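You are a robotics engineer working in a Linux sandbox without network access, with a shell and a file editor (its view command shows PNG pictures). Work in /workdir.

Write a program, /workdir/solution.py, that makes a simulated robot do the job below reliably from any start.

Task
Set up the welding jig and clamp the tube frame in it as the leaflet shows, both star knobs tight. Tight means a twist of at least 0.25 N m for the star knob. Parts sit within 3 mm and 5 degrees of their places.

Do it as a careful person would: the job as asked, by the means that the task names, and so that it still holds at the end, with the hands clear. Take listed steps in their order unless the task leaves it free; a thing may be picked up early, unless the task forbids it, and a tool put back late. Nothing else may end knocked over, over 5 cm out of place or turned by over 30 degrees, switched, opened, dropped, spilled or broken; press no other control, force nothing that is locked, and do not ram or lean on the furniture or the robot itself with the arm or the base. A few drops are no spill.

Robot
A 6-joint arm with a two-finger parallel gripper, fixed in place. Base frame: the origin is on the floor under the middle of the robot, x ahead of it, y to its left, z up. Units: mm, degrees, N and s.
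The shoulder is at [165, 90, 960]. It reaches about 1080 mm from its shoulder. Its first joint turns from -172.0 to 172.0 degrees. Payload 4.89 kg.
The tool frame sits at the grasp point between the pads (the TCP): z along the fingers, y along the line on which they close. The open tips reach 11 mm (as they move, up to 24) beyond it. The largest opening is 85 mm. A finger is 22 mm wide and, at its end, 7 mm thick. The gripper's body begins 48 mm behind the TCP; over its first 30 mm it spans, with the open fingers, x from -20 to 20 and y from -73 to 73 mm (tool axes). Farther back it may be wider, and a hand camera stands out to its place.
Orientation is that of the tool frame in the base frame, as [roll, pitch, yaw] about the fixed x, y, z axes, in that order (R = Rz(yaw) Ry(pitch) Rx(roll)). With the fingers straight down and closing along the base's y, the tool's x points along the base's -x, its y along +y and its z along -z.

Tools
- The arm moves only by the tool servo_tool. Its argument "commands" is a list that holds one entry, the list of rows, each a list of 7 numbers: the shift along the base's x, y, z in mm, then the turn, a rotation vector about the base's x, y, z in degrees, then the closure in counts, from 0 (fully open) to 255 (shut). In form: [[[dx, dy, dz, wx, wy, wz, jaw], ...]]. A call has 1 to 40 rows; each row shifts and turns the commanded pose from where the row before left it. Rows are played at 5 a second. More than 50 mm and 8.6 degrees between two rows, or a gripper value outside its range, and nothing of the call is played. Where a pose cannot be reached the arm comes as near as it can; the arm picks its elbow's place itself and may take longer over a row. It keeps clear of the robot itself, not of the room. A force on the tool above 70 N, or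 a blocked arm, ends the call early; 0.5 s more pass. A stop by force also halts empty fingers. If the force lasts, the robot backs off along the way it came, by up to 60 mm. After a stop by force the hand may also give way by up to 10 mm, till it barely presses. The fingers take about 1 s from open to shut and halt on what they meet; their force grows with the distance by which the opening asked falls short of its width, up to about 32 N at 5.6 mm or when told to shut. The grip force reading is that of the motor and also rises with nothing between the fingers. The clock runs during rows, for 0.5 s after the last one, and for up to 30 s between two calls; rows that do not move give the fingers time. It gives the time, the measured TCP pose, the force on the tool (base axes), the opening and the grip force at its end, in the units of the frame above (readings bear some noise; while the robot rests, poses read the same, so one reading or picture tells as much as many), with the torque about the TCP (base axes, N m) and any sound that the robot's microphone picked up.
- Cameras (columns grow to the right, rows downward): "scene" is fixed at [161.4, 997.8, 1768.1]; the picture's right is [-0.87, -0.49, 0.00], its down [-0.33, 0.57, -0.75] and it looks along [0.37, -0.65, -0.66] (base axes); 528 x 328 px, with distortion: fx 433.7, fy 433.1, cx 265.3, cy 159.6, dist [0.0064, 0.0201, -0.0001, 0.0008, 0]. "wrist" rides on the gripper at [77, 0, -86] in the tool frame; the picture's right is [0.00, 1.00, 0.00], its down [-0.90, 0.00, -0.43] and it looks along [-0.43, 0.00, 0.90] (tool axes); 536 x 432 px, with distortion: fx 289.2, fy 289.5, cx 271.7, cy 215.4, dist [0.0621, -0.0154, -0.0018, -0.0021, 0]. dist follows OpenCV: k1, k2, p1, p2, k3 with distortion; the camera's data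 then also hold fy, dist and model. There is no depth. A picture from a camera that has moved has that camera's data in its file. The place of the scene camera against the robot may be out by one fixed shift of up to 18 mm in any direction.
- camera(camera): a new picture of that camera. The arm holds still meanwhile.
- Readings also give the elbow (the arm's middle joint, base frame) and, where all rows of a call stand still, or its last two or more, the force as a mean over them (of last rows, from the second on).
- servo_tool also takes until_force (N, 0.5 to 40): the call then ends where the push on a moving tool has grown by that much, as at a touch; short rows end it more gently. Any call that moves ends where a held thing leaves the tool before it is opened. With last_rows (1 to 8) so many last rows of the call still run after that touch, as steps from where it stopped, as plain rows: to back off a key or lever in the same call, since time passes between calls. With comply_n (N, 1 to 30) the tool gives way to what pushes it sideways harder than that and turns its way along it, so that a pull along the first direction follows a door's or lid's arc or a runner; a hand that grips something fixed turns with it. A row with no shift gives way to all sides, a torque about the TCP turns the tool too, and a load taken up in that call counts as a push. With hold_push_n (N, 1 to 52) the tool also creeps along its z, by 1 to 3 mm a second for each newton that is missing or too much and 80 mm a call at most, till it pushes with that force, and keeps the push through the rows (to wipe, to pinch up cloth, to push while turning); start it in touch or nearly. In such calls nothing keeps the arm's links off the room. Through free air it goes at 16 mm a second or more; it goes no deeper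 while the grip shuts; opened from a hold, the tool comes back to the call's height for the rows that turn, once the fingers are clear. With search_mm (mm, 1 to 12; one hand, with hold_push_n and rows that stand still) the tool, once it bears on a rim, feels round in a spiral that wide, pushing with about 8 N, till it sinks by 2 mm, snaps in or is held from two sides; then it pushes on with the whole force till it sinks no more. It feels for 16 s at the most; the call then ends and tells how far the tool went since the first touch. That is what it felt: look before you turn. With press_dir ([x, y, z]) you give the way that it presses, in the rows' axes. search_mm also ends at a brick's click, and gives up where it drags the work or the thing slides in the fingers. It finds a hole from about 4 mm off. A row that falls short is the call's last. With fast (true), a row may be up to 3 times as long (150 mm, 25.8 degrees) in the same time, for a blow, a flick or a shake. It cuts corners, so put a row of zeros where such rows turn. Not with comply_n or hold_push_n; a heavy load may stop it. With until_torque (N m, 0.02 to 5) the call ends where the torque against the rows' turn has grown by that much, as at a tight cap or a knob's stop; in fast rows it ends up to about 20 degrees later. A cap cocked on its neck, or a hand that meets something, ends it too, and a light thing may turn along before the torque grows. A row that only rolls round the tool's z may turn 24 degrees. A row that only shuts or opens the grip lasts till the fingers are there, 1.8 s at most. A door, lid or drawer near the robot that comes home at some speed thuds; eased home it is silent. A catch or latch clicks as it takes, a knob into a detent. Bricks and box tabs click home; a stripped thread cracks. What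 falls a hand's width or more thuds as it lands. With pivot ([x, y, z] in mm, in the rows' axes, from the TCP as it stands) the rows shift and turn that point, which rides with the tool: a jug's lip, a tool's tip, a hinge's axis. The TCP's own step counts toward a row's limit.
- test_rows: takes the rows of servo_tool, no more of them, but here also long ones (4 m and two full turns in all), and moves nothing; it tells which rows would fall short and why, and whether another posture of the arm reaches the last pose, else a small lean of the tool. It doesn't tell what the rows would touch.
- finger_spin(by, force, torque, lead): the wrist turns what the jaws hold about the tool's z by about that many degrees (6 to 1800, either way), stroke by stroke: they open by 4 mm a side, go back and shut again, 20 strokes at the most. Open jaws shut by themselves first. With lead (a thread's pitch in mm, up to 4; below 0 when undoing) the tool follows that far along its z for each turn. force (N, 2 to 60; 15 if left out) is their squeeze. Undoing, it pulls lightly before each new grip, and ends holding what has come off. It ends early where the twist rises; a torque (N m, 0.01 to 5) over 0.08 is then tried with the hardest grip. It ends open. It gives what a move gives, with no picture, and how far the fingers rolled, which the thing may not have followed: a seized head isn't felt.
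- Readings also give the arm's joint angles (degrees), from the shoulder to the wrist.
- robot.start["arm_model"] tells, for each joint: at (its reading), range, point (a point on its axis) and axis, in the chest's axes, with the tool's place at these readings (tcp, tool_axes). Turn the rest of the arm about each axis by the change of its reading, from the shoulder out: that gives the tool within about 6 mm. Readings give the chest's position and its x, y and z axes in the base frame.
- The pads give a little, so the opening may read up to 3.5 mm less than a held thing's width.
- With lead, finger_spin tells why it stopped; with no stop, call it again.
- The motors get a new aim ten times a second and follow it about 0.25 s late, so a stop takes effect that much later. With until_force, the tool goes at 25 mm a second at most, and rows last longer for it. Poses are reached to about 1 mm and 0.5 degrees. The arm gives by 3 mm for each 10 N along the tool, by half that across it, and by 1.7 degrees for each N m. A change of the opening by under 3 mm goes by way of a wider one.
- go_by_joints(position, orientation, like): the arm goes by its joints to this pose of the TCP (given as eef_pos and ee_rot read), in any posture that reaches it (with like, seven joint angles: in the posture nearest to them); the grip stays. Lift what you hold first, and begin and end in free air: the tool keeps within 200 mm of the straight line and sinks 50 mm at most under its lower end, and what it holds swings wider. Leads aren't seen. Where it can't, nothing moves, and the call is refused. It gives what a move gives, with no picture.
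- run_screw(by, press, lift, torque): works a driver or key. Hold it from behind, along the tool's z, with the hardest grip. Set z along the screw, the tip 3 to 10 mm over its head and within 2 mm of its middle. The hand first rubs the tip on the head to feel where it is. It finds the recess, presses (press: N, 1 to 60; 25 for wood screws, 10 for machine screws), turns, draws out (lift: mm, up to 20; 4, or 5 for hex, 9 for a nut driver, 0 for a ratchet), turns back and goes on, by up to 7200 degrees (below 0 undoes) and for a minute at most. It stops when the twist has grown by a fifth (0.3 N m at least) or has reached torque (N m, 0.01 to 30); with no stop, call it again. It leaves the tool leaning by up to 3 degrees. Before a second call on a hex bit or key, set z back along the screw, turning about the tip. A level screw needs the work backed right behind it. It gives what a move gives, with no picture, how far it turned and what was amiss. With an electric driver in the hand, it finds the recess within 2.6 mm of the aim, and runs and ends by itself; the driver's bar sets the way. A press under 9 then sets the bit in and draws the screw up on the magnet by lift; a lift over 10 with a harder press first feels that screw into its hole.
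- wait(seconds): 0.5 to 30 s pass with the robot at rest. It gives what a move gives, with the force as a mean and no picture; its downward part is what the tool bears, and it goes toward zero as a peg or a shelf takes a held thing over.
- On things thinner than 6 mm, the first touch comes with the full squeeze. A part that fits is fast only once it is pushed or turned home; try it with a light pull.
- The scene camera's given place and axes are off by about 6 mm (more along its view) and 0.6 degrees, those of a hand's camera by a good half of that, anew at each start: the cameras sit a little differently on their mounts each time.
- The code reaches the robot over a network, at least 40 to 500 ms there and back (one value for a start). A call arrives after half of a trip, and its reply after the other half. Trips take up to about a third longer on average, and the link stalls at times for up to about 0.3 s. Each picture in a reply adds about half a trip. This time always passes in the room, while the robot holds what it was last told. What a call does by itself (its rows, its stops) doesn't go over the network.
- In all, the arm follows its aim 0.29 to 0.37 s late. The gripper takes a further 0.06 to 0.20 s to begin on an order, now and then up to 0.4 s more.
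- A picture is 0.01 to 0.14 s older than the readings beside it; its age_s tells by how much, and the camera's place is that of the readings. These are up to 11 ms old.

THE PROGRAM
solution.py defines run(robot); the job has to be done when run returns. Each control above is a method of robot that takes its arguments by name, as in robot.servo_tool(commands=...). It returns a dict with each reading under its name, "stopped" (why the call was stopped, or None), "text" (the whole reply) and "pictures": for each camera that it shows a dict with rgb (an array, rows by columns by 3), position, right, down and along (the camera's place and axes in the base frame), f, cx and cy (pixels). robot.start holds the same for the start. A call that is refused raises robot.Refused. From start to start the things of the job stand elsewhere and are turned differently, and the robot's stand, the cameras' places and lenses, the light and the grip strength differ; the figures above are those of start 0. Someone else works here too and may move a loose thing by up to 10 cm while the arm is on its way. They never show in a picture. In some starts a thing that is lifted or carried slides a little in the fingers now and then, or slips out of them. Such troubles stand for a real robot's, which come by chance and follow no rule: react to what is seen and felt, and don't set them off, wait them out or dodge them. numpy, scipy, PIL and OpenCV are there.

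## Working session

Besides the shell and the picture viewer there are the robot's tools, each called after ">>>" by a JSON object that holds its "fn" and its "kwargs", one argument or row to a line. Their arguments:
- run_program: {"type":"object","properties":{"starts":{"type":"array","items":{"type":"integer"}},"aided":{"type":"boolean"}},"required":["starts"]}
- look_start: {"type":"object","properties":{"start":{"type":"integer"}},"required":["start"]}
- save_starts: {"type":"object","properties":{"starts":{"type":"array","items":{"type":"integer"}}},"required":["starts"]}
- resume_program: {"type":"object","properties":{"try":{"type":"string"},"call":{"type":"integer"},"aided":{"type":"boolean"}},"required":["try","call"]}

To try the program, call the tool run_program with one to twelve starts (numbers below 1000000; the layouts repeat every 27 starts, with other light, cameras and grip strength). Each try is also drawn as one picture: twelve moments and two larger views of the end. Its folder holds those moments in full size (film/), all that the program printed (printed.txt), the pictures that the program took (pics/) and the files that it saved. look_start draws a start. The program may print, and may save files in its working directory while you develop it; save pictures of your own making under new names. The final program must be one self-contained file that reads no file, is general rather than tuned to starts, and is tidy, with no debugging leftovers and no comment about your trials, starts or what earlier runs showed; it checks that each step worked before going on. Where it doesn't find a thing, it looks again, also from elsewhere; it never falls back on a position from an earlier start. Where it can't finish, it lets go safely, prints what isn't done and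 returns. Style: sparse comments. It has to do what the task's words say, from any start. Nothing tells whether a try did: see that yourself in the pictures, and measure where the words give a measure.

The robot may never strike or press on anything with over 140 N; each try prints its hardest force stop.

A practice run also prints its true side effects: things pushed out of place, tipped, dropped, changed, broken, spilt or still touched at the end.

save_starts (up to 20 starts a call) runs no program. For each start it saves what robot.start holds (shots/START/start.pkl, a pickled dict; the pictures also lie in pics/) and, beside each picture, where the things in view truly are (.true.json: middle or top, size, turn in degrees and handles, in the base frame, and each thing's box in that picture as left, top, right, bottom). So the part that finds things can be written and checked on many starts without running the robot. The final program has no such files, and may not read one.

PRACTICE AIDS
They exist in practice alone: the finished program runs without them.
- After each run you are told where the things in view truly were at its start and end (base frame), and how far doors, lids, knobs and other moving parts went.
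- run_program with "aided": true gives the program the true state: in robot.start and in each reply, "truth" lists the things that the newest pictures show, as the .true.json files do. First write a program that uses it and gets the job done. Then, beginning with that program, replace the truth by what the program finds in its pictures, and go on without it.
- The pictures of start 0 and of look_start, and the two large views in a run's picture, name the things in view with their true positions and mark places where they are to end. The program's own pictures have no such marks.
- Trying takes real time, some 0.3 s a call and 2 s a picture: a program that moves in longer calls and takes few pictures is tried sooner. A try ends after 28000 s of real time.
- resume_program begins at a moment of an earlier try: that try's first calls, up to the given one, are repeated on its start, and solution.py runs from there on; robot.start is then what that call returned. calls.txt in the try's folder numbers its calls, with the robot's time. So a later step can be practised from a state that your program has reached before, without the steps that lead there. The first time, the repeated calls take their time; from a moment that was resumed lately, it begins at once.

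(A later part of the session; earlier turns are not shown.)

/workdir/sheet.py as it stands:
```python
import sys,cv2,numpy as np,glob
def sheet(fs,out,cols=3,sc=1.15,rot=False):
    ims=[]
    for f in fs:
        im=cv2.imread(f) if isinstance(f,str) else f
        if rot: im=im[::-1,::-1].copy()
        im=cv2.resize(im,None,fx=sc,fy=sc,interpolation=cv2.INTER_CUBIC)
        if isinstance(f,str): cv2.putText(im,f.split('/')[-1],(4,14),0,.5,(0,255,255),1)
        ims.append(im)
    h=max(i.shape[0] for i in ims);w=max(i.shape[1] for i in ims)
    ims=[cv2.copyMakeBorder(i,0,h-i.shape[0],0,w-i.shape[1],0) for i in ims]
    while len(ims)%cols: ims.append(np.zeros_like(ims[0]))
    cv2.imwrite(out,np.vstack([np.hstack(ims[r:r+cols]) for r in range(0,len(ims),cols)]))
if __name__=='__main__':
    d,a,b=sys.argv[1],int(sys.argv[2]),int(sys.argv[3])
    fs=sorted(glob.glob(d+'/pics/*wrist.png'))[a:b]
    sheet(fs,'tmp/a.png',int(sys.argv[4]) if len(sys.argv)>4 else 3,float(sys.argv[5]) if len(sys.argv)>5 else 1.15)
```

```bash
cd /workdir && cat src/e_bench.py src/f_match.py src/m_arm.py src/n_plan.py
```

```text
class Bench:
    """What is known of the work place: the fixed things, the loose parts and the parts already mounted."""

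    def __init__(self, jig, wood):
        self.jig, self.wood = jig, wood
        self.table = jig.p[2] - PLATE_HEIGHT
        self.plate = Thing(PLATE, jig)
        self.studs = [Thing(STUD, jig @ Pose(hole_at(name))) for name in STUDS]
        self.solids = [self.plate]
        self.rack = self.leaflet = None
        self.loose, self.mounted = [], []

    def evidence(self, view):
        """For each colour, a map from -1 (surely not such a part) to 1, with 0 where the picture can't tell."""
        maps = colour_evidence(view, self.wood)
        plate = view.cover([self.plate])
        on_plate = cv2.dilate(plate, np.ones((3, 3))) > 0
        if on_plate.any():
            shade = cv2.GaussianBlur(view.rgb.mean(2), (0, 0), 0.7)
            bright = np.clip((shade / np.median(shade[on_plate]) - 1.4) / 0.2, -0.5, 1)
            maps["rust"][on_plate] = -np.maximum.reduce([maps[name] for name in ("steel", "red", "brass", "blue")])[on_plate]
            maps["steel"][on_plate] = np.minimum(maps["steel"], bright)[on_plate]
            maps["knob"][on_plate] = np.maximum(maps["red"], 0)[on_plate]
            maps["brass"] += cv2.erode(plate, np.ones((5, 5)))
        if self.rack:
            rack = view.cover([self.rack])
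            maps["rust"][rack > 0] = -1
            maps["brass"] += 2 * cv2.erode(rack, np.ones((5, 5)))
        off_bench = view.cover([Thing(BENCH_TOP, self.jig)]) == 0
        for name in ("steel", "knob", "blue", "rust"):
            maps[name][off_bench] = 0
        unknown = view.draw([stud.blocks()[0] for stud in self.studs if view.frames(stud.cloud()).any()])
        unknown = cv2.dilate(unknown | view.cover([self.leaflet]), np.ones((7, 7))) | (1 - view.clear)
        return {name: np.clip(values, -1, 1) * (1 - unknown) for name, values in maps.items()}

    def floors(self, view, pixel):
        """Heights on which a thing seen at this pixel may rest, the bench top first."""
        return [self.table] + [solid.top for solid in self.solids if solid.covers(view.on_level([pixel], solid.top + 10)[0], 15)]

    def bears(self, thing, floor):
        """Whether something holds this thing up at that level."""
        for solid in self.solids:
            if solid.covers(thing.centre, 0 if floor > self.table else -26):
                return floor == solid.top
        return floor == self.table and Thing(BENCH_TOP, self.jig).covers(thing.centre)

    def observe(self, views, without=(), thorough=False, focus=None):
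        """Brings the list of loose parts up to date with these pictures; returns the parts that are new."""
        finder = Finder(self, views, self.mounted + list(without))
        kept = []
        for thing in sorted(self.loose, key=lambda thing: np.linalg.norm(thing.centre - views[-1].pose.p)):
            if finder.confirm(thing, 0.6 if thing is focus else 0.4):
                kept.append(thing)
                finder.explain(thing)
        new = finder.find([kind for kind in KINDS if self.lacks(kind, kept)], thorough)
        self.loose = kept + new
        return new

    def lacks(self, kind, loose):
        return sum(thing.kind is kind for thing in loose + self.mounted) < len(PLACES[kind])

    def things(self):
        return self.solids + self.studs + [self.leaflet] + self.mounted + self.loose

    def find_leaflet(self, view):
        """Places the leaflet by its lower edge and sides, where bright paper meets the bench top."""
        steel = np.clip(colour_evidence(view, self.wood)["steel"], -1, 1)
        shade = view.rgb.mean(2)
        paper = np.where(shade > 0.9 * np.median(shade[(steel < 0) & (view.clear > 0)]), steel, np.minimum(steel, 0))
        paper = cv2.GaussianBlur(paper * view.clear, (0, 0), 1.0)
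        slope = turn(Y, 31) @ UP
        foot = np.outer(np.linspace(-205, 205, 24), Y)
        inner = np.vstack([foot + 6 * slope] + [np.outer(np.linspace(10, 70, 6), slope) + s * 209 * Y for s in (-1, 1)])
        outer = np.vstack([foot - 6 * X] + [np.outer(np.linspace(10, 70, 6), slope) + s * 223 * Y for s in (-1, 1)])
        best, places = None, box(np.arange(140, 400, 4.0), np.arange(-240, 240, 6.0), (-PLATE_HEIGHT,))
        for yaw in np.arange(-35, 35.1, 1.5):
            score = sum(sign * view.sample(paper, view.project(self.jig(places[:, None] + points @ turn(UP, yaw).T))).mean(1)
                        for sign, points in ((0.5, inner), (-0.5, outer)))
            if best is None or score.max() > best.quality:
                best = Thing(LEAFLET, self.jig @ Pose(places[np.argmax(score)], turn(UP, yaw)), score.max())
        return best


def edge_scores(view, thing, twists, contour):
    """For each twist of the thing, how much of its contour then lies on edges of the picture (0 to 1)."""
    smooth = cv2.GaussianBlur(view.rgb, (0, 0), 1.0)
    scale = 8 * (0.05 * cv2.blur(view.rgb.mean(2), (7, 7))[..., None] + 1.5)
    slopes = [cv2.Sobel(smooth, cv2.CV_32F, *order) / scale for order in ((1, 0), (0, 1))]
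    points, _, normals = contour(thing, view)
    spins = Rotation.from_rotvec(twists[:, 3:], degrees=True).as_matrix()
    pixels = view.project((points - thing.centre) @ spins.transpose(0, 2, 1) + (thing.centre + twists[:, None, :3]))
    across = sum(view.sample(slope, pixels) * normals[:, i, None] for i, slope in enumerate(slopes))
    seen = view.sees(pixels)
    return np.sum(np.tanh(np.linalg.norm(across, axis=2)) * seen, 1) / (seen.sum(1) + 10)


def match(thing, view, freedoms, ranges, contour, bonus=0.0):
    """Moves the thing to the best fit among these amounts of each freedom; returns the score of that fit.

    It stays near where it is unless another pose scores better by the bonus.
    """
    amounts = np.array([np.zeros(len(ranges))] + list(itertools.product(*ranges)))
    scores = edge_scores(view, thing, amounts @ freedoms, contour)
    fits = []
    for i in np.r_[0, np.argsort(-scores)[:5]]:
        trial = Thing(thing.kind, twisted(thing.pose, thing.centre, amounts[i] @ freedoms))
        align(trial, [view], freedoms, sharp_edges, (2.5, 2.0), 0.5, contour)
        trial.quality = edge_scores(view, trial, np.zeros((1, 6)), contour)[0]
        fits.append((trial.quality + bonus * (i == 0), trial))
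    best = max(fits, key=lambda fit: fit[0])[1]
    thing.pose, thing.quality = best.pose, best.quality
    return best.quality


def seat_in_fingers(held, view):
    """The load's pose in the tool's frame, as this picture shows it. It can slide and swing between the pads."""
    x, y, z = view.tool.R.T
    freedoms = np.array([np.r_[x, 0, 0, 0], np.r_[z, 0, 0, 0], np.r_[0, 0, 0, y]])
    ranges = np.arange(-10, 10.1, 1.0), np.arange(-3, 20, 1.5), np.arange(-24, 25, 4.0)
    unmoved, moved = (Thing(held.kind, view.tool @ held.pose) for _ in range(2))
    if held.kind in TUBES:
        score = edge_scores(view, unmoved, np.zeros((1, 6)), Thing.contours)[0]
        freedoms, ranges = freedoms[1:], ranges[1:]
    else:
        score = match(unmoved, view, freedoms[:1], [np.arange(-1.5, 1.6, 0.5)], Thing.contours)
    slid = match(moved, view, freedoms, ranges, Thing.contours) > score + 0.07
    return view.tool.inverse() @ (moved if slid else unmoved).pose, (score, moved.quality, view.tool.inverse() @ moved.pose)

class Arm:
    """Moves the tool, keeps track of its pose and takes pictures."""

    ROLL_LIMIT = 168.0

    def __init__(self, robot):
        self.robot = robot
        self.mount = np.zeros(6)
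        self.bias = np.zeros(3)
        self.jaw = 0.0
        self.note(robot.start)
        self.aim = self.pose
        model = robot.start["arm_model"]
        base, shoulder, _, elbow, wrist1, wrist2, wrist3 = np.array(model["point"], float)
        side, along = np.array(model["axis"][1], float), np.array(model["tool_axes"][2], float)
        span = lambda v: np.linalg.norm(v - side * (v @ side))
        self.base = base + robot.start["chest position"]
        self.links = span(elbow - shoulder), span(wrist1 - elbow)
        self.side_offset = (wrist2 - base) @ side
        self.hand_length = (model["tcp"] - wrist2) @ along
        self.wrist_length = np.linalg.norm(wrist3 - wrist2 - along * ((wrist3 - wrist2) @ along))

    def note(self, reply):
        self.reply = reply
        self.pose = Pose(np.array(reply["eef_pos"], float) + self.bias,
                         Rotation.from_euler("xyz", reply["ee_rot"], degrees=True).as_matrix())
        self.opening = float(reply["opening"])
        self.force = np.array(reply.get("mean force") or reply["force"], float)
        return reply

    def rebase(self, shift):
        """Makes the pose readings agree with the camera's."""
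        self.bias = self.bias + shift
        self.pose, self.aim = self.pose.moved(shift), self.aim.moved(shift)

    def wrist(self, p, along):
        """For a tool at p pointing along: the fifth joint's axis, the wrist's place from the shoulder, the side axis."""
        centre = p - self.hand_length * along - self.base
        radius = max(np.hypot(*centre[:2]), self.side_offset + 1)
        side = level(heading(centre) - np.degrees(np.arcsin(self.side_offset / radius)) + 90)
        axis = unit(cross(along, side))
        return axis, centre - self.wrist_length * axis - self.side_offset * side, side

    def roll(self, pose):
        """The last joint's angle at this pose."""
        axis = self.wrist(pose.p, pose.R[:, 2])[0]
        return np.degrees(np.arctan2(axis @ pose.R[:, 1], -axis @ pose.R[:, 0]))

    def stretch(self, pose):
        """The share of its full length to which the arm is stretched at this pose."""
        return np.linalg.norm(self.wrist(pose.p, pose.R[:, 2])[1]) / sum(self.links)

    def reaches(self, pose, limit=0.99):
        _, wrist, side = self.wrist(pose.p, pose.R[:, 2])
        outward = cross(side, UP) @ wrist
        return (self.stretch(pose) < limit and outward > 220 and abs(side @ pose.R[:, 2]) < 0.85
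                and abs(self.roll(pose)) < self.ROLL_LIMIT)

    def path(self, start, goal, step=45.0, swing=8.0):
        """Poses from start to goal: straight in space, with the last joint turning evenly within its range."""
        rolls = self.roll(start), self.roll(goal)

        def at(t):
            p = start.p + t * (goal.p - start.p)
            along = unit((1 - t) * start.R[:, 2] + t * goal.R[:, 2])
            x = turn(along, rolls[0] + t * (rolls[1] - rolls[0])) @ -self.wrist(p, along)[0]
            return Pose(p, np.c_[x, cross(along, x), along])

        probes = [at(t) for t in np.linspace(0, 1, 9)]
        angle = 8 * max(np.linalg.norm(turn_between(a.R, b.R)) for a, b in zip(probes, probes[1:]))
        count = int(max(np.linalg.norm(goal.p - start.p) / step, angle / swing)) + 1
        return [at((i + 1) / count) for i in range(count)]

    def play(self, poses, rest=0, **options):
        """Runs through these poses; returns why the arm stopped early, or None."""
        poses = list(poses) + [poses[-1]] * rest
        for first in range(0, len(poses), 40):
            chunk = poses[first:first + 40]
            rows = [np.r_[b.p - a.p, turn_between(a.R, b.R), self.jaw].tolist()
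                    for a, b in zip([self.aim] + chunk, chunk)]
            reply = self.note(self.robot.servo_tool(commands=[rows], **options))
            if not reply["stopped"] and not options and np.linalg.norm(self.pose.p - chunk[-1].p) > 3:
                self.note(self.robot.wait(seconds=1.0))
            if reply["stopped"] or np.linalg.norm(self.pose.p - chunk[-1].p) > 6:
                self.aim = self.pose
                return reply["stopped"] or "fell short"
            half_turn = Rotation.from_rotvec(turn_between(chunk[-1].R, self.pose.R) / 2, degrees=True)
            self.aim = Pose((chunk[-1].p + self.pose.p) / 2, half_turn.as_matrix() @ chunk[-1].R)
        return None

    def route(self, goals, step=45.0):
        poses = [self.aim]
        for goal in goals:
            poses += self.path(poses[-1], goal, step)
        return poses[1:]

    def move(self, *goals, step=45.0, **options):
        return self.play(self.route(goals, step), **options)

    def go(self, *goals, step=45.0):
        """A move through free air, which has to arrive."""
        why = self.move(*goals, step=step)
        if why == "fell short":
            why = self.move(goals[-1], step=step)
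        if why:
            raise Trouble(f"the arm stopped on its way: {why}")

    def settle(self, goal, within=0.3):
        """Corrects the small error that a move leaves."""
        for _ in range(4):
            if np.linalg.norm((goal.p - self.pose.p)[:2]) < within and np.linalg.norm(turn_between(goal.R, self.pose.R)) < 0.3:
                break
            self.aim = self.pose
            self.move(goal, rest=1)
        self.aim = self.pose

    def set_opening(self, width):
        self.jaw = float(np.clip((85.2 - width) / 0.337, 0, 255))

    def fingers(self, width):
        """Opens or shuts the fingers with the arm at rest."""
        self.set_opening(width)
        self.note(self.robot.servo_tool(commands=[[[0.0] * 6 + [self.jaw]] * 2]))

    def look(self):
        picture = self.robot.camera(camera="wrist")["pictures"]["wrist"]
        return View(picture, self.mount, self.opening)

    def facing(self, point):
        return heading(np.asarray(point) - self.base)


def camera_pose(target, distance, yaw, pitch):
    """Tool pose that puts target a little above the picture's middle, seen at pitch degrees from straight down."""
    axes = tool_axes(yaw, pitch + 10 - CAMERA_LEAN)
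    sight = level(yaw) * np.sin(np.radians(pitch)) - UP * np.cos(np.radians(pitch))
    return Pose(target - distance * sight - axes @ CAMERA_AT, axes)


# For each kind: the width between the pads, the height of the gripped spot, and how far the tips pass that spot.
HOLDS = {STOP: (24.8, 38, 12), LOCATOR: (11.4, 56.5, 9.5), BARREL: (23, 15, 7), WASHER: (24, 6, 4.5), KNOB: (37, 20, 9),
         CLAMP: (25, 7, 5.5), LONG_TUBE: (25, 14, 10), SHORT_TUBE: (25, 14, 10)}
HAND_BACK = [box((20, 105), (-30, 30), (-140, -68)), lathe((46, -78), (46, -190)), lathe((75, -190), (75, -310))]


@dataclass
class Grip:
    """A way to hold a part: the tool's pose in the part's frame, and what speaks against it."""
    tool: Pose
    width: float
    lean: float
    cost: float


@functools.cache
def grips(kind, rough):
    """Ways to hold this kind. Rough ones only serve to bring it nearer or to stand it up."""
    width, height, depth = HOLDS[kind]
    shifts = np.arange(-1, 1.1, 1 / 3) * kind.high[0] * (0.7 if rough else 0.2) if kind.long else (0, -4, 4)
    widest = (60 if kind.long else 180) if rough else 0 if kind is KNOB else 30
    ways = []
    for lean, shift, less, flip, side in itertools.product(
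            np.arange(-widest, widest + 1, 7.5), shifts, np.arange(0, depth + 2, 2.5),
            (0, 180) if kind.period == 360 else (0,), (0, -8, 8, -16, 16) if kind.long and rough else (0,)):
        axes = tool_axes(flip, lean) @ turn(X, side)
        spot = np.array([shift, 0, 44 if kind is LOCATOR and rough else height])
        cost = abs(shift) / (12 if kind.long else 8) + less / 2 + abs(side) / 2
        ways.append(Grip(Pose(spot - axes[:, 2] * (tip_reach(width) - depth + less), axes), width, lean, cost))
    return ways


@functools.cache
def symmetries(kind, step=15):
    """Motions of the part that leave its shape in place."""
    spins = [turn(UP, yaw) for yaw in np.arange(0, 360, kind.period or step)]
    flips = [np.eye(3)] if kind in (STOP, LOCATOR, KNOB) else [np.eye(3), turn(Y, 180)]
    return [Pose(kind.middle - flip @ spin @ kind.middle, flip @ spin) for flip in flips for spin in spins]


@functools.cache
def hand(opening):
    return Kind("hand", None, hand_blocks(opening) + HAND_BACK, spacing=100.0)


@dataclass
class Plan:
    """Where the tool takes a part and where it leaves it."""
    grip: Grip
    pick: Pose
    put: Pose
    open_to_pick: float
    open_to_leave: float
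    cost: float


class Planner:
    """Chooses grips and ways that keep the hand clear of everything else."""

    def __init__(self, arm, bench):
        self.arm, self.bench = arm, bench
        side = [box(np.arange(-300, 561, 30), (y,), np.arange(0, 300, 30)) for y in (-730, 730)]
        self.walls = bench.jig(np.vstack(side + [box((560,), np.arange(-720, 721, 30), np.arange(0, 500, 30))]))

    def obstacles(self, near, without=None):
        points = np.vstack([thing.cloud() for thing in self.bench.things() if thing is not without] + [self.walls])
        offset = points - near
        reach = np.where(offset[:, 2] < -40, 0, 150 + 1.5 * np.maximum(offset[:, 2], 0))
        return points[np.hypot(offset[:, 0], offset[:, 1]) < reach]

    def standoff(self, tool, back=75.0):
        """The pose from which the tool comes in along its fingers."""
        return tool.moved(-back * tool.R[:, 2])

    def stance(self, tool, width, points, play):
        """(cost, opening) of the hand at this pose, or None. play lists how much wider the fingers may open."""
        shut = Thing(hand(width), tool)
        if shut.bottom < self.bench.table + 1.0 or not self.arm.reaches(tool) or not self.arm.reaches(self.standoff(tool)):
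            return None
        tight = shut.gap(points)
        if tight < 0.8:
            return None
        options = []
        for i, wider in enumerate(play):
            opened = Thing(hand(width + wider), tool)
            room = min(tight, opened.gap(points))
            if room > 0.8 and opened.bottom > self.bench.table + 0.5:
                options.append((i + max(5 - room, 0) ** 2 / 3 + max(10 - room, 0) / 10, width + wider))
            if room > tight - 1:
                break
        if not options:
            return None
        cost, opening = min(options)
        return cost + (self.arm.roll(tool) / 130) ** 2 + max(self.arm.stretch(tool) - 0.96, 0) * 70, opening

    def best_stance(self, grip, poses, points, play):
        tools = [pose @ grip.tool for pose in poses if abs(pose.R[2, 1]) < 0.1]
        best = None
        for tool in sorted((tool for tool in tools if tool.R[2, 2] < -0.45), key=lambda tool: abs(self.arm.roll(tool))):
            if best and best[0] < (self.arm.roll(tool) / 130) ** 2 + 0.3:
                break
            stance = self.stance(tool, grip.width, points, play)
            if stance and (best is None or stance[0] < best[0]):
                best = stance + (tool,)
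        return best

    def plan(self, thing, goal, rough=False, limit=np.inf, ignore=None):
        """The best way to bring this thing to the goal pose in one grip, or None."""
        kind = thing.kind
        starts = [thing.pose @ s for s in symmetries(kind)]
        if kind is KNOB and rough:
            starts = [thing.pose @ s for s in symmetries(STOP)]
        ends = [goal @ s for s in symmetries(STOP if kind is KNOB else kind)]
        here, there = self.obstacles(thing.centre, ignore or thing), self.obstacles(goal.p, ignore or thing)
        slants = [{round(np.degrees(np.arccos(np.clip(pose.R[2, 2], -1, 1)))) for pose in poses} for poses in (starts, ends)]
        tilts = lambda grip: [min(abs(abs(grip.lean) - slant) for slant in each) for each in slants]
        options = [(grip.cost + sum(tilts(grip)) / 15, grip) for grip in grips(kind, rough) if max(tilts(grip)) < 63]
        best = None
        for cost, grip in sorted(options, key=lambda option: option[0]):
            if cost > (best.cost - 1.0 if best else limit):
                break
            pick = self.best_stance(grip, starts, here, (14, 10, 7))
            put = pick and self.best_stance(grip, ends, there, (8, 5))
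            if put and (best is None or cost + pick[0] + put[0] < best.cost):
                best = Plan(grip, pick[2], put[2], pick[1], put[1], cost + pick[0] + put[0])
        return best

    def free_places(self, thing, rest, count):
        """Poses of the thing on the bench top in this rest, within easy reach and away from all else."""
        bench, kind = self.bench, thing.kind
        others = cKDTree(np.vstack([other.cloud()[:, :2] for other in bench.things() if other is not thing]))
        spots = bench.jig(box(np.arange(-130, 151, 20), np.arange(-560, 561, 20), (-PLATE_HEIGHT,)))
        spots = spots[[not any(solid.covers(spot) for solid in bench.solids) for spot in spots]]
        away = np.linalg.norm((spots - self.arm.base)[:, :2], axis=1)
        detour = np.linalg.norm(spots - thing.centre, axis=1)
        options = []
        for yaw in np.arange(0, 360, 30) if kind.long or abs(rest[2, 2]) < 0.9 else (0,):
            axes = turn(UP, yaw) @ rest
            points = spots[:, None] + (kind.core[:30] - kind.middle) @ axes.T
            room = others.query(points[..., :2], distance_upper_bound=200)[0].min(1)
            room[bench.jig.inverse()(points)[..., 0].min(1) < WORK_AREA[0][0] + 35] = 0
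            score = np.minimum(room, 70) - np.abs(away - 630) / 6 - detour / 40
            for _ in range(count):
                i = np.argmax(score)
                origin = spots[i] - axes @ kind.middle * [1, 1, 0] - UP * (kind.corners @ axes[2]).min()
                options += [(score[i], Pose(origin, axes))] * int(room[i] > 25)
                score[np.linalg.norm(spots - spots[i], axis=1) < 90] = -np.inf
        return [pose for _, pose in sorted(options, key=lambda option: -option[0])]

    def stopover(self, thing, goal):
        """Where to put a thing that can't go to its goal in one grip, so that it can from there, or can be stood up."""
        kind = thing.kind
        options = []
        for place in self.free_places(thing, kind.rests[0], 4)[:12]:
            if self.plan(Thing(kind, place), goal, limit=6, ignore=thing):
                plan = self.plan(thing, place, True, min([cost for cost, _ in options], default=16) - 1)
                options += [(plan.cost, place)] if plan else []
        for rest in kind.rests[1:2] if not options and not kind.long else ():
            for place in self.free_places(thing, rest, 2):
                upright = Pose(np.r_[Thing(kind, place).centre[:2], self.bench.table])
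                second = self.plan(Thing(kind, place), upright, True, 12, ignore=thing)
                first = second and self.plan(thing, place, True, 14)
                options += [(first.cost + second.cost, place)] if first else []
        return min(options, key=lambda option: option[0], default=(0, None))[1]

    def raised(self, tool, held):
        """This pose lifted till hand and load pass over the parts, and drawn in where that is out of reach."""
        points = np.vstack([hand(30).corners] + (held.blocks() if held else []))
        tallest = max(thing.top for thing in self.bench.things() if thing is not self.bench.leaflet)
        tool = tool.moved(UP * max(tallest + 18 - tool(points)[:, 2].min(), 0))
        for _ in range(12):
            if not self.arm.reaches(tool):
                tool = tool.moved(-10 * level(self.arm.facing(tool.p)))
        return tool

    def way(self, goal, held=None):
        """Poses that lead to goal over the parts and past the leaflet. held is the load in the tool's frame."""
        start, end = self.raised(self.arm.aim, held), self.raised(goal, held)
        tall = np.vstack([self.bench.leaflet.cloud(), self.walls])
        detours = [[]]
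        for pull in (60, 130, 200):
            back = -pull * self.bench.jig.R[:, 0]
            first, last = start.moved(back), end.moved(back)
            detours += [[first], [last], [first, last]]

        def room(goals):
            poses = self.arm.route(goals)
            if not all(self.arm.reaches(pose, 0.998) for pose in poses):
                return -1.0
            return min(min(Thing(hand(85), pose).gap(tall, 25), Thing(held.kind, pose @ held.pose).gap(tall, 25) if held else 25)
                       for pose in poses)

        options = [[start] + detour + [end, goal] for detour in detours]
        enough = min(room([start]), 25.0) - 1
        return next((goals for goals in options if room(goals) > enough), None) or max(options, key=room)
```

```bash
cd /workdir && cat src/o_survey.py src/p_job.py src/z_run.py; cat devtail.py build.py summ.py
```

```text
PLATE_LEVEL = 772.0
# Spots on the plate, with the camera's turn, pitch and distance, from which the plate and the camera are measured.
MEASURING_VIEWS = ((60, -110, -150, 10, 220), (0, -110, -80, 45, 235), (-70, 0, -10, 5, 200), (0, 110, 60, 45, 235),
                   (60, 110, 130, 10, 220), (60, 0, -10, 50, 380))
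SURVEY_SPOTS = ((150, 0), (130, 260), (130, 500), (-90, 480), (-90, 240), (-130, 0), (-100, -240), (-100, -480),
                (130, -500), (130, -260))


def sight_plate(arm):
    """The plate's rough pose, and a picture that shows all of it."""
    for azimuth in (0, 40, -40, 20, -20, 60, -60):
        arm.go(Pose(arm.base * [1, 1, 0] + 600 * level(azimuth) + (PLATE_LEVEL + 380) * UP, tool_axes(azimuth)))
        found = find_plate(arm.look(), PLATE_LEVEL)
        for _ in range(3):
            pose = found and camera_pose(found[0].p, 370, heading(found[0].R[:, 0]), 8)
            if not pose or not arm.reaches(pose):
                break
            arm.go(pose)
            view = arm.look()
            found = find_plate(view, found[0].p[2])
            if found and found[2]:
                return found[0], view
    raise Trouble("the jig's plate is nowhere to be seen")


def measure_jig(arm):
    """The plate's exact pose. The same pictures tell how the camera sits on the hand."""
    for _ in range(2):
        jig, view = sight_plate(arm)
        views = [view]
        for x, y, yaw, pitch, distance in MEASURING_VIEWS:
            arm.go(camera_pose(jig([x, y, 0]), distance, arm.facing(jig.p) + yaw, pitch))
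            views.append(arm.look())
        jig, mount, counts, misfit = calibrate(views, jig, arm.mount)
        if sum(counts) > 60 and misfit < 0.5:
            arm.mount = mount
            arm.rebase(views[-1].tool.p - arm.pose.p)
            return jig
    raise Trouble("the plate's holes could not be measured")


def survey_pose(arm, jig, target, distance, swing=0.0):
    """A pose, well short of the leaflet, from which the camera sees this spot of the bench."""
    yaw = heading(jig.R[:, 0])
    yaw += wrap(arm.facing(target) - yaw) / 2 + swing
    for pitch in range(8, 57, 6):
        pose = camera_pose(target, distance, yaw, pitch)
        if arm.reaches(pose) and jig.inverse()(pose.p)[0] < 150:
            return pose
    return None


def survey(arm, jig, spots, distance, swing, go):
    views = []
    for x, y in spots:
        pose = survey_pose(arm, jig, jig([x, y, -PLATE_HEIGHT]), distance, swing)
        if pose:
            go(pose)
            views.append(arm.look())
    return views


def explore(arm):
    """Measures the jig and maps what stands and lies round it."""
    jig = measure_jig(arm)
    arm.go(Pose(jig([50, 0, 270]), tool_axes(heading(jig.R[:, 0]), 30)))
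    ahead = arm.look()
    views = survey(arm, jig, SURVEY_SPOTS, 390, 0, arm.go)
    bench = Bench(jig, np.median([wood_tone(view) for view in views], 0))
    bench.leaflet = bench.find_leaflet(ahead)
    for rack in Finder(bench, views).find([RACK])[:1]:
        bench.rack = rack
        bench.solids.append(rack)
    bench.observe(views)
    return bench


# How far above its place each kind first meets what takes it.
ENTRY = {STOP: 20, LOCATOR: 22, BARREL: 42, CLAMP: 30, WASHER: 18, KNOB: 8, LONG_TUBE: 32, SHORT_TUBE: 32}
# Where a tube is first set down, seen from its place: off its stops and clear of the other tubes' ends.
ROOMY = {LONG_TUBE: Pose(-2.5 * Y), SHORT_TUBE: Pose(np.array([-11.6, 5.6, 0]), turn(UP, -8))}
TWIST = 0.45
FAR_SPOTS = ((330, -330), (330, -580), (100, -640), (-120, -620), (-130, -120), (-130, 120), (-120, 620), (100, 620),
             (330, 560), (330, 320), (220, 120), (220, -120))


class Job:
    def __init__(self, arm, bench):
        self.arm, self.bench = arm, bench
        self.planner = Planner(arm, bench)
        self.held = None
        self.last_seen = {}

    def travel(self, goal):
        self.arm.go(*self.planner.way(goal, self.held), step=30 if self.held else 45)

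    def overview(self, tool):
        """A pose over this grip from which a long part shows from end to end."""
        pose = Pose(tool([45, 0, -185]), tool.R)
        return self.planner.raised(pose, None)

    def search(self, kind):
        """Looks for a missing part: first round where it was last, then all over the bench."""
        bench = self.bench
        spot = bench.jig.inverse()(self.last_seen.get(kind, bench.jig.p))[:2]
        around = np.clip(spot + ring(130, 0, 4)[:, :2], (-130, -600), (330, 600))
        self.arm.set_opening(85)
        for spots, distance, swing in (([spot], 330, 0), (around, 300, 0), (SURVEY_SPOTS, 390, 0), (FAR_SPOTS, 330, 0),
                                       (SURVEY_SPOTS, 330, 50)):
            views = survey(self.arm, bench.jig, spots, distance, swing, self.travel)
            for thorough in (False, True):
                if views and bench.lacks(kind, bench.loose):
                    bench.observe(views, thorough=thorough)
            if not bench.lacks(kind, bench.loose):
                return

    def inspect(self, thing, pose):
        self.arm.set_opening(85)
        self.travel(pose)
        self.last_seen[thing.kind] = thing.centre
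        self.bench.observe([self.arm.look()], focus=thing)
        if thing not in self.bench.loose:
            raise Trouble(f"the {thing.kind.name} is no longer where it was")

    def take(self, thing, goal, rough=False):
        """Looks at the thing from close by and grips it in a way that suits the goal; returns that plan."""
        planner = self.planner
        plan = planner.plan(thing, goal, rough)
        if plan and thing.kind.long:
            self.inspect(thing, self.overview(plan.pick))
            plan = planner.plan(thing, goal, rough)
        if plan:
            self.inspect(thing, planner.standoff(plan.pick))
            plan = planner.plan(thing, goal, rough)
        if not plan:
            raise Trouble(f"there is no room to grip the {thing.kind.name}")
        self.grip(thing, plan)
        self.bench.loose.remove(thing)
        return plan

    def grip(self, thing, plan):
        arm, standoff = self.arm, self.planner.standoff(plan.pick)
        arm.set_opening(plan.open_to_pick)
        if np.linalg.norm(arm.aim.p - standoff.p) > 25 or np.linalg.norm(turn_between(arm.aim.R, standoff.R)) > 10:
            self.travel(standoff)
        else:
            arm.play(arm.route([standoff]), rest=2)
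        blocked = arm.move(plan.pick, step=5, until_force=6)
        if not blocked:
            arm.settle(plan.pick, 0.8)
            arm.fingers(0)
        if blocked or not -4.5 < arm.opening - plan.grip.width < 4.5:
            self.withdraw(plan.open_to_pick)
            raise Trouble(f"the fingers missed the {thing.kind.name}")
        nominal = plan.grip.tool.inverse()
        measured = arm.pose.inverse() @ plan.pick @ nominal
        self.held = Thing(thing.kind, Pose(measured.p * [1, 0, 1], nominal.R))

    def withdraw(self, opening):
        arm = self.arm
        arm.fingers(opening)
        self.held = None
        arm.go(self.planner.standoff(arm.aim, 30), step=10)
        arm.go(self.planner.standoff(arm.aim, 45), step=25)

    def holding(self):
        return self.held is not None and self.arm.opening > HOLDS[self.held.kind][0] - 5

    def check_hold(self):
        """Measures how the load sits in the fingers; returns the picture."""
        if not self.holding():
            raise Trouble(f"the {self.held.kind.name} has left the fingers")
        view = self.arm.look()
        if self.held.kind not in TUBES:
            self.held.pose = seat_in_fingers(self.held, view)[0]
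        return view

    def put(self, plan, offset):
        """The tool's pose that brings the load, as it now sits, to the plan's goal."""
        return (plan.put @ plan.grip.tool.inverse()).moved(offset) @ self.held.pose.inverse()

    def lower(self, tool, above):
        """Lowers the load onto its place; returns by how much it stops short."""
        if not self.arm.move(tool.moved(above * UP), step=10, until_force=8):
            self.arm.settle(tool.moved(above * UP), 0.4)
            self.arm.move(tool.moved(-1.0 * UP), step=2.5, until_force=8)
        if not self.holding():
            raise Trouble(f"the {self.held.kind.name} has left the fingers")
        return self.arm.pose.p[2] - tool.p[2]

    def set_down(self, plan, place):
        kind = self.held.kind
        self.travel(plan.put.moved(30 * UP))
        self.check_hold()
        self.lower(self.put(plan, 0), 6)
        self.withdraw(plan.open_to_leave)
        self.bench.loose.append(Thing(kind, place))

    def shift(self, thing, place):
        """Puts a loose thing down at another place on the bench."""
        self.set_down(self.take(thing, place, rough=True), place)

    def choose(self, kind, goal):
        """A part of this kind that can go to the goal in one grip. If none can, one is made ready."""
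        planner, bench = self.planner, self.bench
        for _ in range(6):
            things = sorted((thing for thing in bench.loose if thing.kind is kind),
                            key=lambda thing: (not thing.upright, np.linalg.norm(thing.centre - self.arm.base)))
            if not things:
                raise Trouble(f"no {kind.name} is to be seen")
            plans = [(plan.cost + np.linalg.norm(thing.centre - goal.p) / 500, thing) for thing in things
                     for plan in [planner.plan(thing, goal, limit=5)] if plan]
            if plans:
                return min(plans, key=lambda option: option[0])[1]
            place = planner.stopover(things[0], goal)
            if place:
                self.shift(things[0], place)
                continue
            others = sorted((other for other in bench.loose if other is not things[0]), key=lambda other: things[0].gap(other.cloud(), 80))
            other = others[0]
            self.shift(other, planner.free_places(other, np.eye(3), 1)[0])
        raise Trouble(f"no {kind.name} can be gripped")

    def mount(self, kind, goal):
        arm = self.arm
        first = goal @ ROOMY[kind] if kind in TUBES else goal
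        thing = self.choose(kind, first)
        plan = self.take(thing, first)
        self.travel(plan.put.moved((ENTRY[kind] + 20) * UP))
        view = self.check_hold()
        tool = self.put(plan, jig_offset(view, self.bench.jig))
        short = self.lower(tool, ENTRY[kind] + 2)
        if kind is KNOB:
            self.tighten()
        elif short > 2 and kind not in TUBES:
            arm.play([arm.aim] * 3, hold_push_n=10, search_mm=4, press_dir=[0, 0, -1])
            arm.aim = arm.pose
            arm.move(Pose(np.r_[arm.pose.p[:2], tool.p[2] - 1], tool.R), step=2.5, until_force=8)
        self.withdraw(plan.open_to_leave)
        thing = Thing(kind, first)
        self.bench.mounted.append(thing)
        self.measure(thing, plan.put)
        if kind in TUBES:
            self.nudge(thing, goal)

    def measure(self, thing, tool):
        self.arm.set_opening(85)
        self.arm.go(self.overview(tool) if thing.kind.long else self.arm.aim.moved(5 * UP))
        view = self.arm.look()
        if thing.kind.long:
            offset = jig_offset(view, self.bench.jig)
            x, y = thing.pose.R.T[:2]
            freedoms = np.array([np.r_[x, 0, 0, 0], np.r_[y, 0, 0, 0], np.r_[0, 0, 0, UP]])
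            thing.pose = thing.pose.moved(offset)
            match(thing, view, freedoms, (np.arange(-20, 21, 2.0), np.arange(-4, 4.1, 1.0), np.arange(-3, 3.1, 1.0)), Thing.rims, 0.02)
            thing.pose = thing.pose.moved(-offset)
        return thing, thing.quality

    def nudge(self, thing, goal):
        arm = self.arm
        plan = self.planner.plan(thing, goal @ Pose(0.3 * Y))
        self.grip(thing, plan)
        tool = self.put(plan, 0)
        arm.move(tool, step=2, until_force=10)
        arm.settle(tool, 0.5)
        self.withdraw(plan.open_to_leave)
        thing.pose = goal
        self.measure(thing, plan.put)

    def tighten(self):
        arm = self.arm
        for _ in range(3):
            arm.note(arm.robot.finger_spin(by=1800, force=15, torque=TWIST, lead=1.5))
            arm.aim = arm.pose
            if arm.reply["stopped"]:
                break

    def recover(self, kind):
        """Frees the hand after a mishap and finds what has gone missing."""
        arm = self.arm
        if self.holding():
            raise Trouble("still holding")
        if self.held:
            kind = self.held.kind
            self.last_seen[kind], self.held = arm.pose.p, None
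            arm.note(arm.robot.wait(seconds=2.0))
        if self.bench.lacks(kind, self.bench.loose):
            self.search(kind)

    def step(self, kind, goal):
        for attempt in range(5):
            try:
                return self.mount(kind, goal)
            except Trouble as trouble:
                if attempt == 4 or "to be seen" in str(trouble) and attempt:
                    raise
                self.recover(kind)


def run(robot):
    arm = Arm(robot)
    job = Job(arm, explore(arm))
    steps = [(kind, place) for kind, places in PLACES.items() for place in places]
    for kind, place in steps[len(job.bench.mounted):]:
        job.step(kind, job.bench.jig @ place)


import pickle as _pk, time as _time, traceback as _tb, base64 as _b64
class Recorder:
    def __init__(s, robot, n0=0):
        s.r, s.start, s.Refused, s.n, s.calls, s.n0 = robot, robot.start, robot.Refused, n0, [], n0
        s.f = open('log.txt', 'w', buffering=1); s.states = {}; s.notes = []
    def __getattr__(s, name):
        def call(**k):
            r = getattr(s.r, name)(**k); s.n += 1
            s.calls.append((name, k, {a: b for a, b in r.items() if a != 'pictures'}))
            if name == 'camera': s.say('cam')
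            else:
                rows = np.array(k['commands'][0]) if 'commands' in k else np.zeros((0, 7))
                o = ' '.join(f'{a}={b}' for a, b in k.items() if a != 'commands')
                s.say(f"{name[:5]} n{len(rows)} d{rows[:, :3].sum(0).round(1).tolist()} j{rows[-1, 6] if len(rows) else 0:.0f} {o} -> t{r['time']:.0f} {r['eef_pos']} {r['ee_rot']} F{r['force']} M{r['moment']} o{r['opening']} {r['stopped'] or ''}"
                      + (' ' + repr(r['text'][:700]) if name == 'finger_spin' or 'search_mm' in k or 'sound' in r['text'] else ''))
            return r
        return call
    def say(s, *a): print(s.n, *a, file=s.f)
def _pack(t): return t and (t.kind.name, t.pose.p, t.pose.R)
def _state(job):
    a, b = job.arm, job.bench
    return dict(mount=a.mount, bias=a.bias, jaw=a.jaw, aim=(a.aim.p, a.aim.R), pose=(a.pose.p, a.pose.R), opening=a.opening, jig=(b.jig.p, b.jig.R), wood=b.wood, rack=_pack(b.rack), leaflet=_pack(b.leaflet),
                loose=[_pack(t) for t in b.loose], mounted=[_pack(t) for t in b.mounted], held=_pack(job.held))
def _unpack(t): return t and Thing({k.name: k for k in KINDS + (RACK, LEAFLET)}[t[0]], Pose(np.array(t[1]), np.array(t[2])))
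def _bench(st):
    b = Bench(Pose(*map(np.array, st['jig'])), np.array(st['wood'])); b.rack, b.leaflet = _unpack(st['rack']), _unpack(st['leaflet'])
    if b.rack: b.solids.append(b.rack)
    b.loose, b.mounted = [_unpack(t) for t in st['loose']], [_unpack(t) for t in st['mounted']]
    return b
def _show(x):
    if isinstance(x, Thing): return f'{x.kind.name}@{x.centre.round(1).tolist()}' + ('' if x.upright else f'ax{x.pose.R[:, 2].round(2).tolist()}')
    if isinstance(x, Pose): return str(x.p.round(1).tolist())
    if isinstance(x, Kind): return x.name
    if isinstance(x, Plan): return f'plan(c{x.cost:.1f} l{x.grip.lean:.0f} o{x.open_to_pick:.0f},{x.open_to_leave:.0f})'
    if isinstance(x, View): return 'view'
    if isinstance(x, np.ndarray): return str(x.round(2).tolist())
    if isinstance(x, float): return f'{x:.2f}'
    if isinstance(x, (list, tuple)): return '[' + ', '.join(map(_show, x)) + ']'
    return str(x)[:60]
_REC = None; _JOB = None
def _trace(owner, name):
    f = getattr(owner, name) if owner else globals()[name]
    def g(*a, **k):
        global _JOB
        if owner is Job: _JOB = a[0]
        if name in ('mount', 'recover') and owner is Job: _REC.states[_REC.n] = _state(a[0]); _dump()
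        if name == 'look' and _JOB: _REC.notes.append((_REC.n + 1, _state(_JOB), [x.name for x in _tb.extract_stack() if x.name != 'g'][-4:]))
        if owner is Job: _REC.say('>', name, *map(_show, a[1:]))
        try: r = f(*a, **k)
        except Trouble as e: _REC.say('!', name, e); raise
        if r is not None and name != 'look': _REC.say('<', name, _show(r))
        return r
    setattr(owner, name, g) if owner else globals().__setitem__(name, g)
for _n in list(vars(Job)):
    if callable(getattr(Job, _n)) and _n not in ('__init__', 'travel', 'overview', 'put', 'holding', 'step'): _trace(Job, _n)
_trace(Arm, 'look'); _trace(Bench, 'observe'); _trace(None, 'jig_offset'); _trace(None, 'seat_in_fingers')
def _dump(): _pk.dump(dict(calls=_REC.calls, states=_REC.states, notes=_REC.notes, n0=_REC.n0, start={a: b for a, b in _REC.start.items() if a != 'pictures'}), open('rec.pkl', 'wb'))
_RESUME = None
_run = run
def run(robot):
    global _REC, explore
    _REC = Recorder(robot, _RESUME['n'] if _RESUME else 0)
    if _RESUME:
        _REC.start = dict(_RESUME['start'])
        def explore(arm):
            st = _RESUME['state']
            arm.mount, arm.bias, arm.jaw, arm.opening = np.array(st['mount']), np.array(st['bias']), st['jaw'], st['opening']
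            arm.aim, arm.pose = Pose(*map(np.array, st['aim'])), Pose(*map(np.array, st['pose']))
            return _bench(st)
    try: _run(_REC)
    except Exception: print(_tb.format_exc()[-300:]); _REC.say(_tb.format_exc())
    finally: _dump(); print('calls', _REC.n, 'cpu', round(_time.process_time()))
# build.py            -> clean solution;  build.py dev -> with recorder;  build.py dev RUN CALL -> resume state
import glob,sys,pickle,base64
src=''.join(open(f).read() for f in sorted(glob.glob('/workdir/src/[a-z]_*.py')))
a=sys.argv[1:]
if a:
    tail=open('/workdir/devtail.py').read()
    if len(a)>2:
        R=pickle.load(open(f'/workdir/runs/{a[1]}/rec.pkl','rb')); n=int(a[2])
        tail=tail.replace('_RESUME = None','_RESUME = _pk.loads(_b64.b64decode(%r))'%base64.b64encode(pickle.dumps(dict(n=n,state=R['states'][n],start=R['start']))))
    src+=tail
open('/workdir/solution.py','w').write(src)
import sys,glob,re
for d in sorted(glob.glob(f'runs/{sys.argv[1]}_start*'),key=lambda s:int(s.split('start')[1])):
    if len(sys.argv)>2 and d.split('start')[1] not in sys.argv[2:]: continue
    out=[];last='';kind=''
    for l in open(d+'/log.txt'):
        n,_,r=l.strip().partition(' ')
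        if r.startswith('> mount'): kind=r[8:].split(' [')[0]
        if r.startswith('! '):
            m=r.split(' ',2)[2][:60].replace('the ','').replace('arm stopped on its way: stopped in ','')
            if (n,m)!=last: out.append(f'{n}!{m}'); last=(n,m)
        elif r.startswith('< observe') and r!='< observe []': out.append(f'{n}+'+re.sub(r'\.\d+','',r[11:-1]).replace(', ',',')[:90]) if int(n)>60 or r.count('@')<15 else out.append(f'found {r.count("@")}')
        elif r.startswith('> shift'): out.append(f'{n}shift '+r[8:].split('@')[0])
        elif 'search_mm' in r: out.append(f'{n}srch {kind[:6]}')
        elif r.startswith('< lower') and abs(float(r[8:])-(7.6 if kind=='star knob' else 0))>2.6 and not out[-1].startswith('xx'): out.append(f'{n}low{float(r[8:]):.0f}')
    print(d.split('/')[1],' | '.join(out[:40]))
```

```bash
cd /workdir && cat dev.py; ls; ls runs | tail -30; df -h /workdir | tail -1
```

```text
import glob,pickle,json,cv2,numpy as np,time
for _f in sorted(glob.glob('/workdir/src/[a-y]_*.py')): exec(compile(open(_f).read(),_f,'exec'))
from sheet import sheet
import os
RD=lambda d: f'data/{d}' if os.path.exists(f'data/{d}') else f'runs/{d}'
def tool_of(r): return Pose(np.array(r['eef_pos'],float),Rotation.from_euler('xyz',r['ee_rot'],degrees=True).as_matrix())
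def pload(f):
    c=json.load(open(f.replace('.png','.json'))); c['rgb']=cv2.imread(f)[:,:,::-1].copy(); return c
def vload(f,mount=np.zeros(6),opening=85): return View(pload(f),mount,opening)
def wr(d): return sorted(glob.glob(f'{RD(d)}/pics/*wrist.png'))
def bgr(v): return np.ascontiguousarray(v.rgb[:,:,::-1].astype(np.uint8))
def cont(im,m,c=(0,255,0)): cv2.drawContours(im,cv2.findContours(m.astype(np.uint8),cv2.RETR_LIST,cv2.CHAIN_APPROX_NONE)[0],-1,c,1); return im
def load_survey(d):
    L=pickle.load(open(f'{RD(d)}/log.pkl','rb'))
    return Pose(L['jig'][0],turn(UP,L['jig'][1])),[vload(f,L['mount']) for f in wr(d)[-18:]],L
SURV=[d.split('/')[-1] for d in sorted(glob.glob('data/010_*'))]
TN={'stop pin':'stop pin','long tube':'long frame tube','short tube':'short frame tube','locating pin':'locating pin','hinge barrel':'hinge barrel','bridge clamp':'bridge clamp','washer':'thick washer','star knob':'star knob'}
def overlay(v,things,c=(0,255,0)):
    im=cv2.resize(bgr(v),None,fx=2,fy=2,interpolation=cv2.INTER_CUBIC)
    for t in things:
        if v.frames(t.cloud()).any():
            for p in t.outline(v,3)[1]:
                q=(p*2+.5).round().astype(int)
                if 0<=q[0]<im.shape[1]-1 and 0<=q[1]<im.shape[0]-1: im[q[1]:q[1]+2,q[0]:q[0]+2]=c
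    return im
_t=open('/workdir/devtail.py').read()
exec(_t[_t.index('def _unpack'):_t.index('_REC = None')])
def rec(d): return pickle.load(open(f'{RD(d)}/rec.pkl','rb'))
def looks(d,tag=None):
    """(call, view, bench, held, state, stack) of each look after the survey"""
    R=rec(d)
    cams=[R['n0']+i+1 for i,c in enumerate(R['calls']) if c[0]=='camera']; files=wr(d)[1:] if not R['n0'] else wr(d)[-len(cams):]
    for n,st,stack in R['notes']:
        if tag and not any(t in stack for t in tag.split('|')): continue
        f=files[cams.index(n)] if n in cams[:len(files)] else ''
        if os.path.exists(f): yield n,vload(f,np.array(st['mount']),st['opening']),_bench(st),_unpack(st['held']),st,stack
def crop(im,c,w,h):
    x,y=int(np.clip(c[0]-w//2,0,im.shape[1]-w)),int(np.clip(c[1]-h//2,0,im.shape[0]-h)); return im[y:y+h,x:x+w].copy()
def label(im,s): cv2.putText(im,s,(4,16),0,.55,(0,255,255),1,cv2.LINE_AA); return im
def at(d,n):
    for x in looks(d):
        if x[0]==n: return x
def evid(B,v,c):
    m=B.evidence(v)[c]; return cv2.cvtColor(((m+1)*127).astype(np.uint8),cv2.COLOR_GRAY2BGR)
def half(im): return cv2.resize(im,None,fx=.5,fy=.5,interpolation=cv2.INTER_AREA)
def truth(d):
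    k=int(d.split('start')[1])%27; T={}
    for f in glob.glob(f'shots/{k}/pics/*.true.json')+glob.glob(f'shots/{k+27}/pics/*.true.json'):
        for t in json.load(open(f))['things']: T[(t['name'],round(t['centre'][0]/8),round(t['centre'][1]/8))]=t
    return list(T.values())
def terr(t,T):
    c=[np.linalg.norm((t.centre-x['centre'])[:2]) for x in T if x['name']==TN[t.kind.name]]
    return min(c) if c else -1
def survey_views(d):
    R=rec(d); st=R['states'][min(R['states'])]; n=min(R['states'])
    k=sum(c[0]=='camera' for c in R['calls'][:n]); return [vload(f,np.array(st['mount'])) for f in wr(d)[1:k+1]],_bench(st)
build.py
data
dev.py
devtail.py
exp_survey.py
explib.py
geo.py
pics
runs
sheet.py
shots
solution.py
src
start0
summ.py
t1.py
t10.py
t11.py
t12.py
t13.py
t14.py
t15.py
t2.py
t3.py
t4.py
t5.py
t6.py
t7.py
t8.py
t9.py
tmp
009_start13
009_start15
009_start17
009_start21
009_start22
009_start26
009_start4
009_start6
010_start12
010_start13
010_start17
010_start21
010_start22
010_start4
010_start5
010_start7
011_start0
011_start1
012_start10
012_start12
012_start17
012_start2
012_start22
012_start3
012_start4
012_start5
012_start6
012_start7
012_start8
012_start9
/dev/vda        252G  2.2G   80G   3% /
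```

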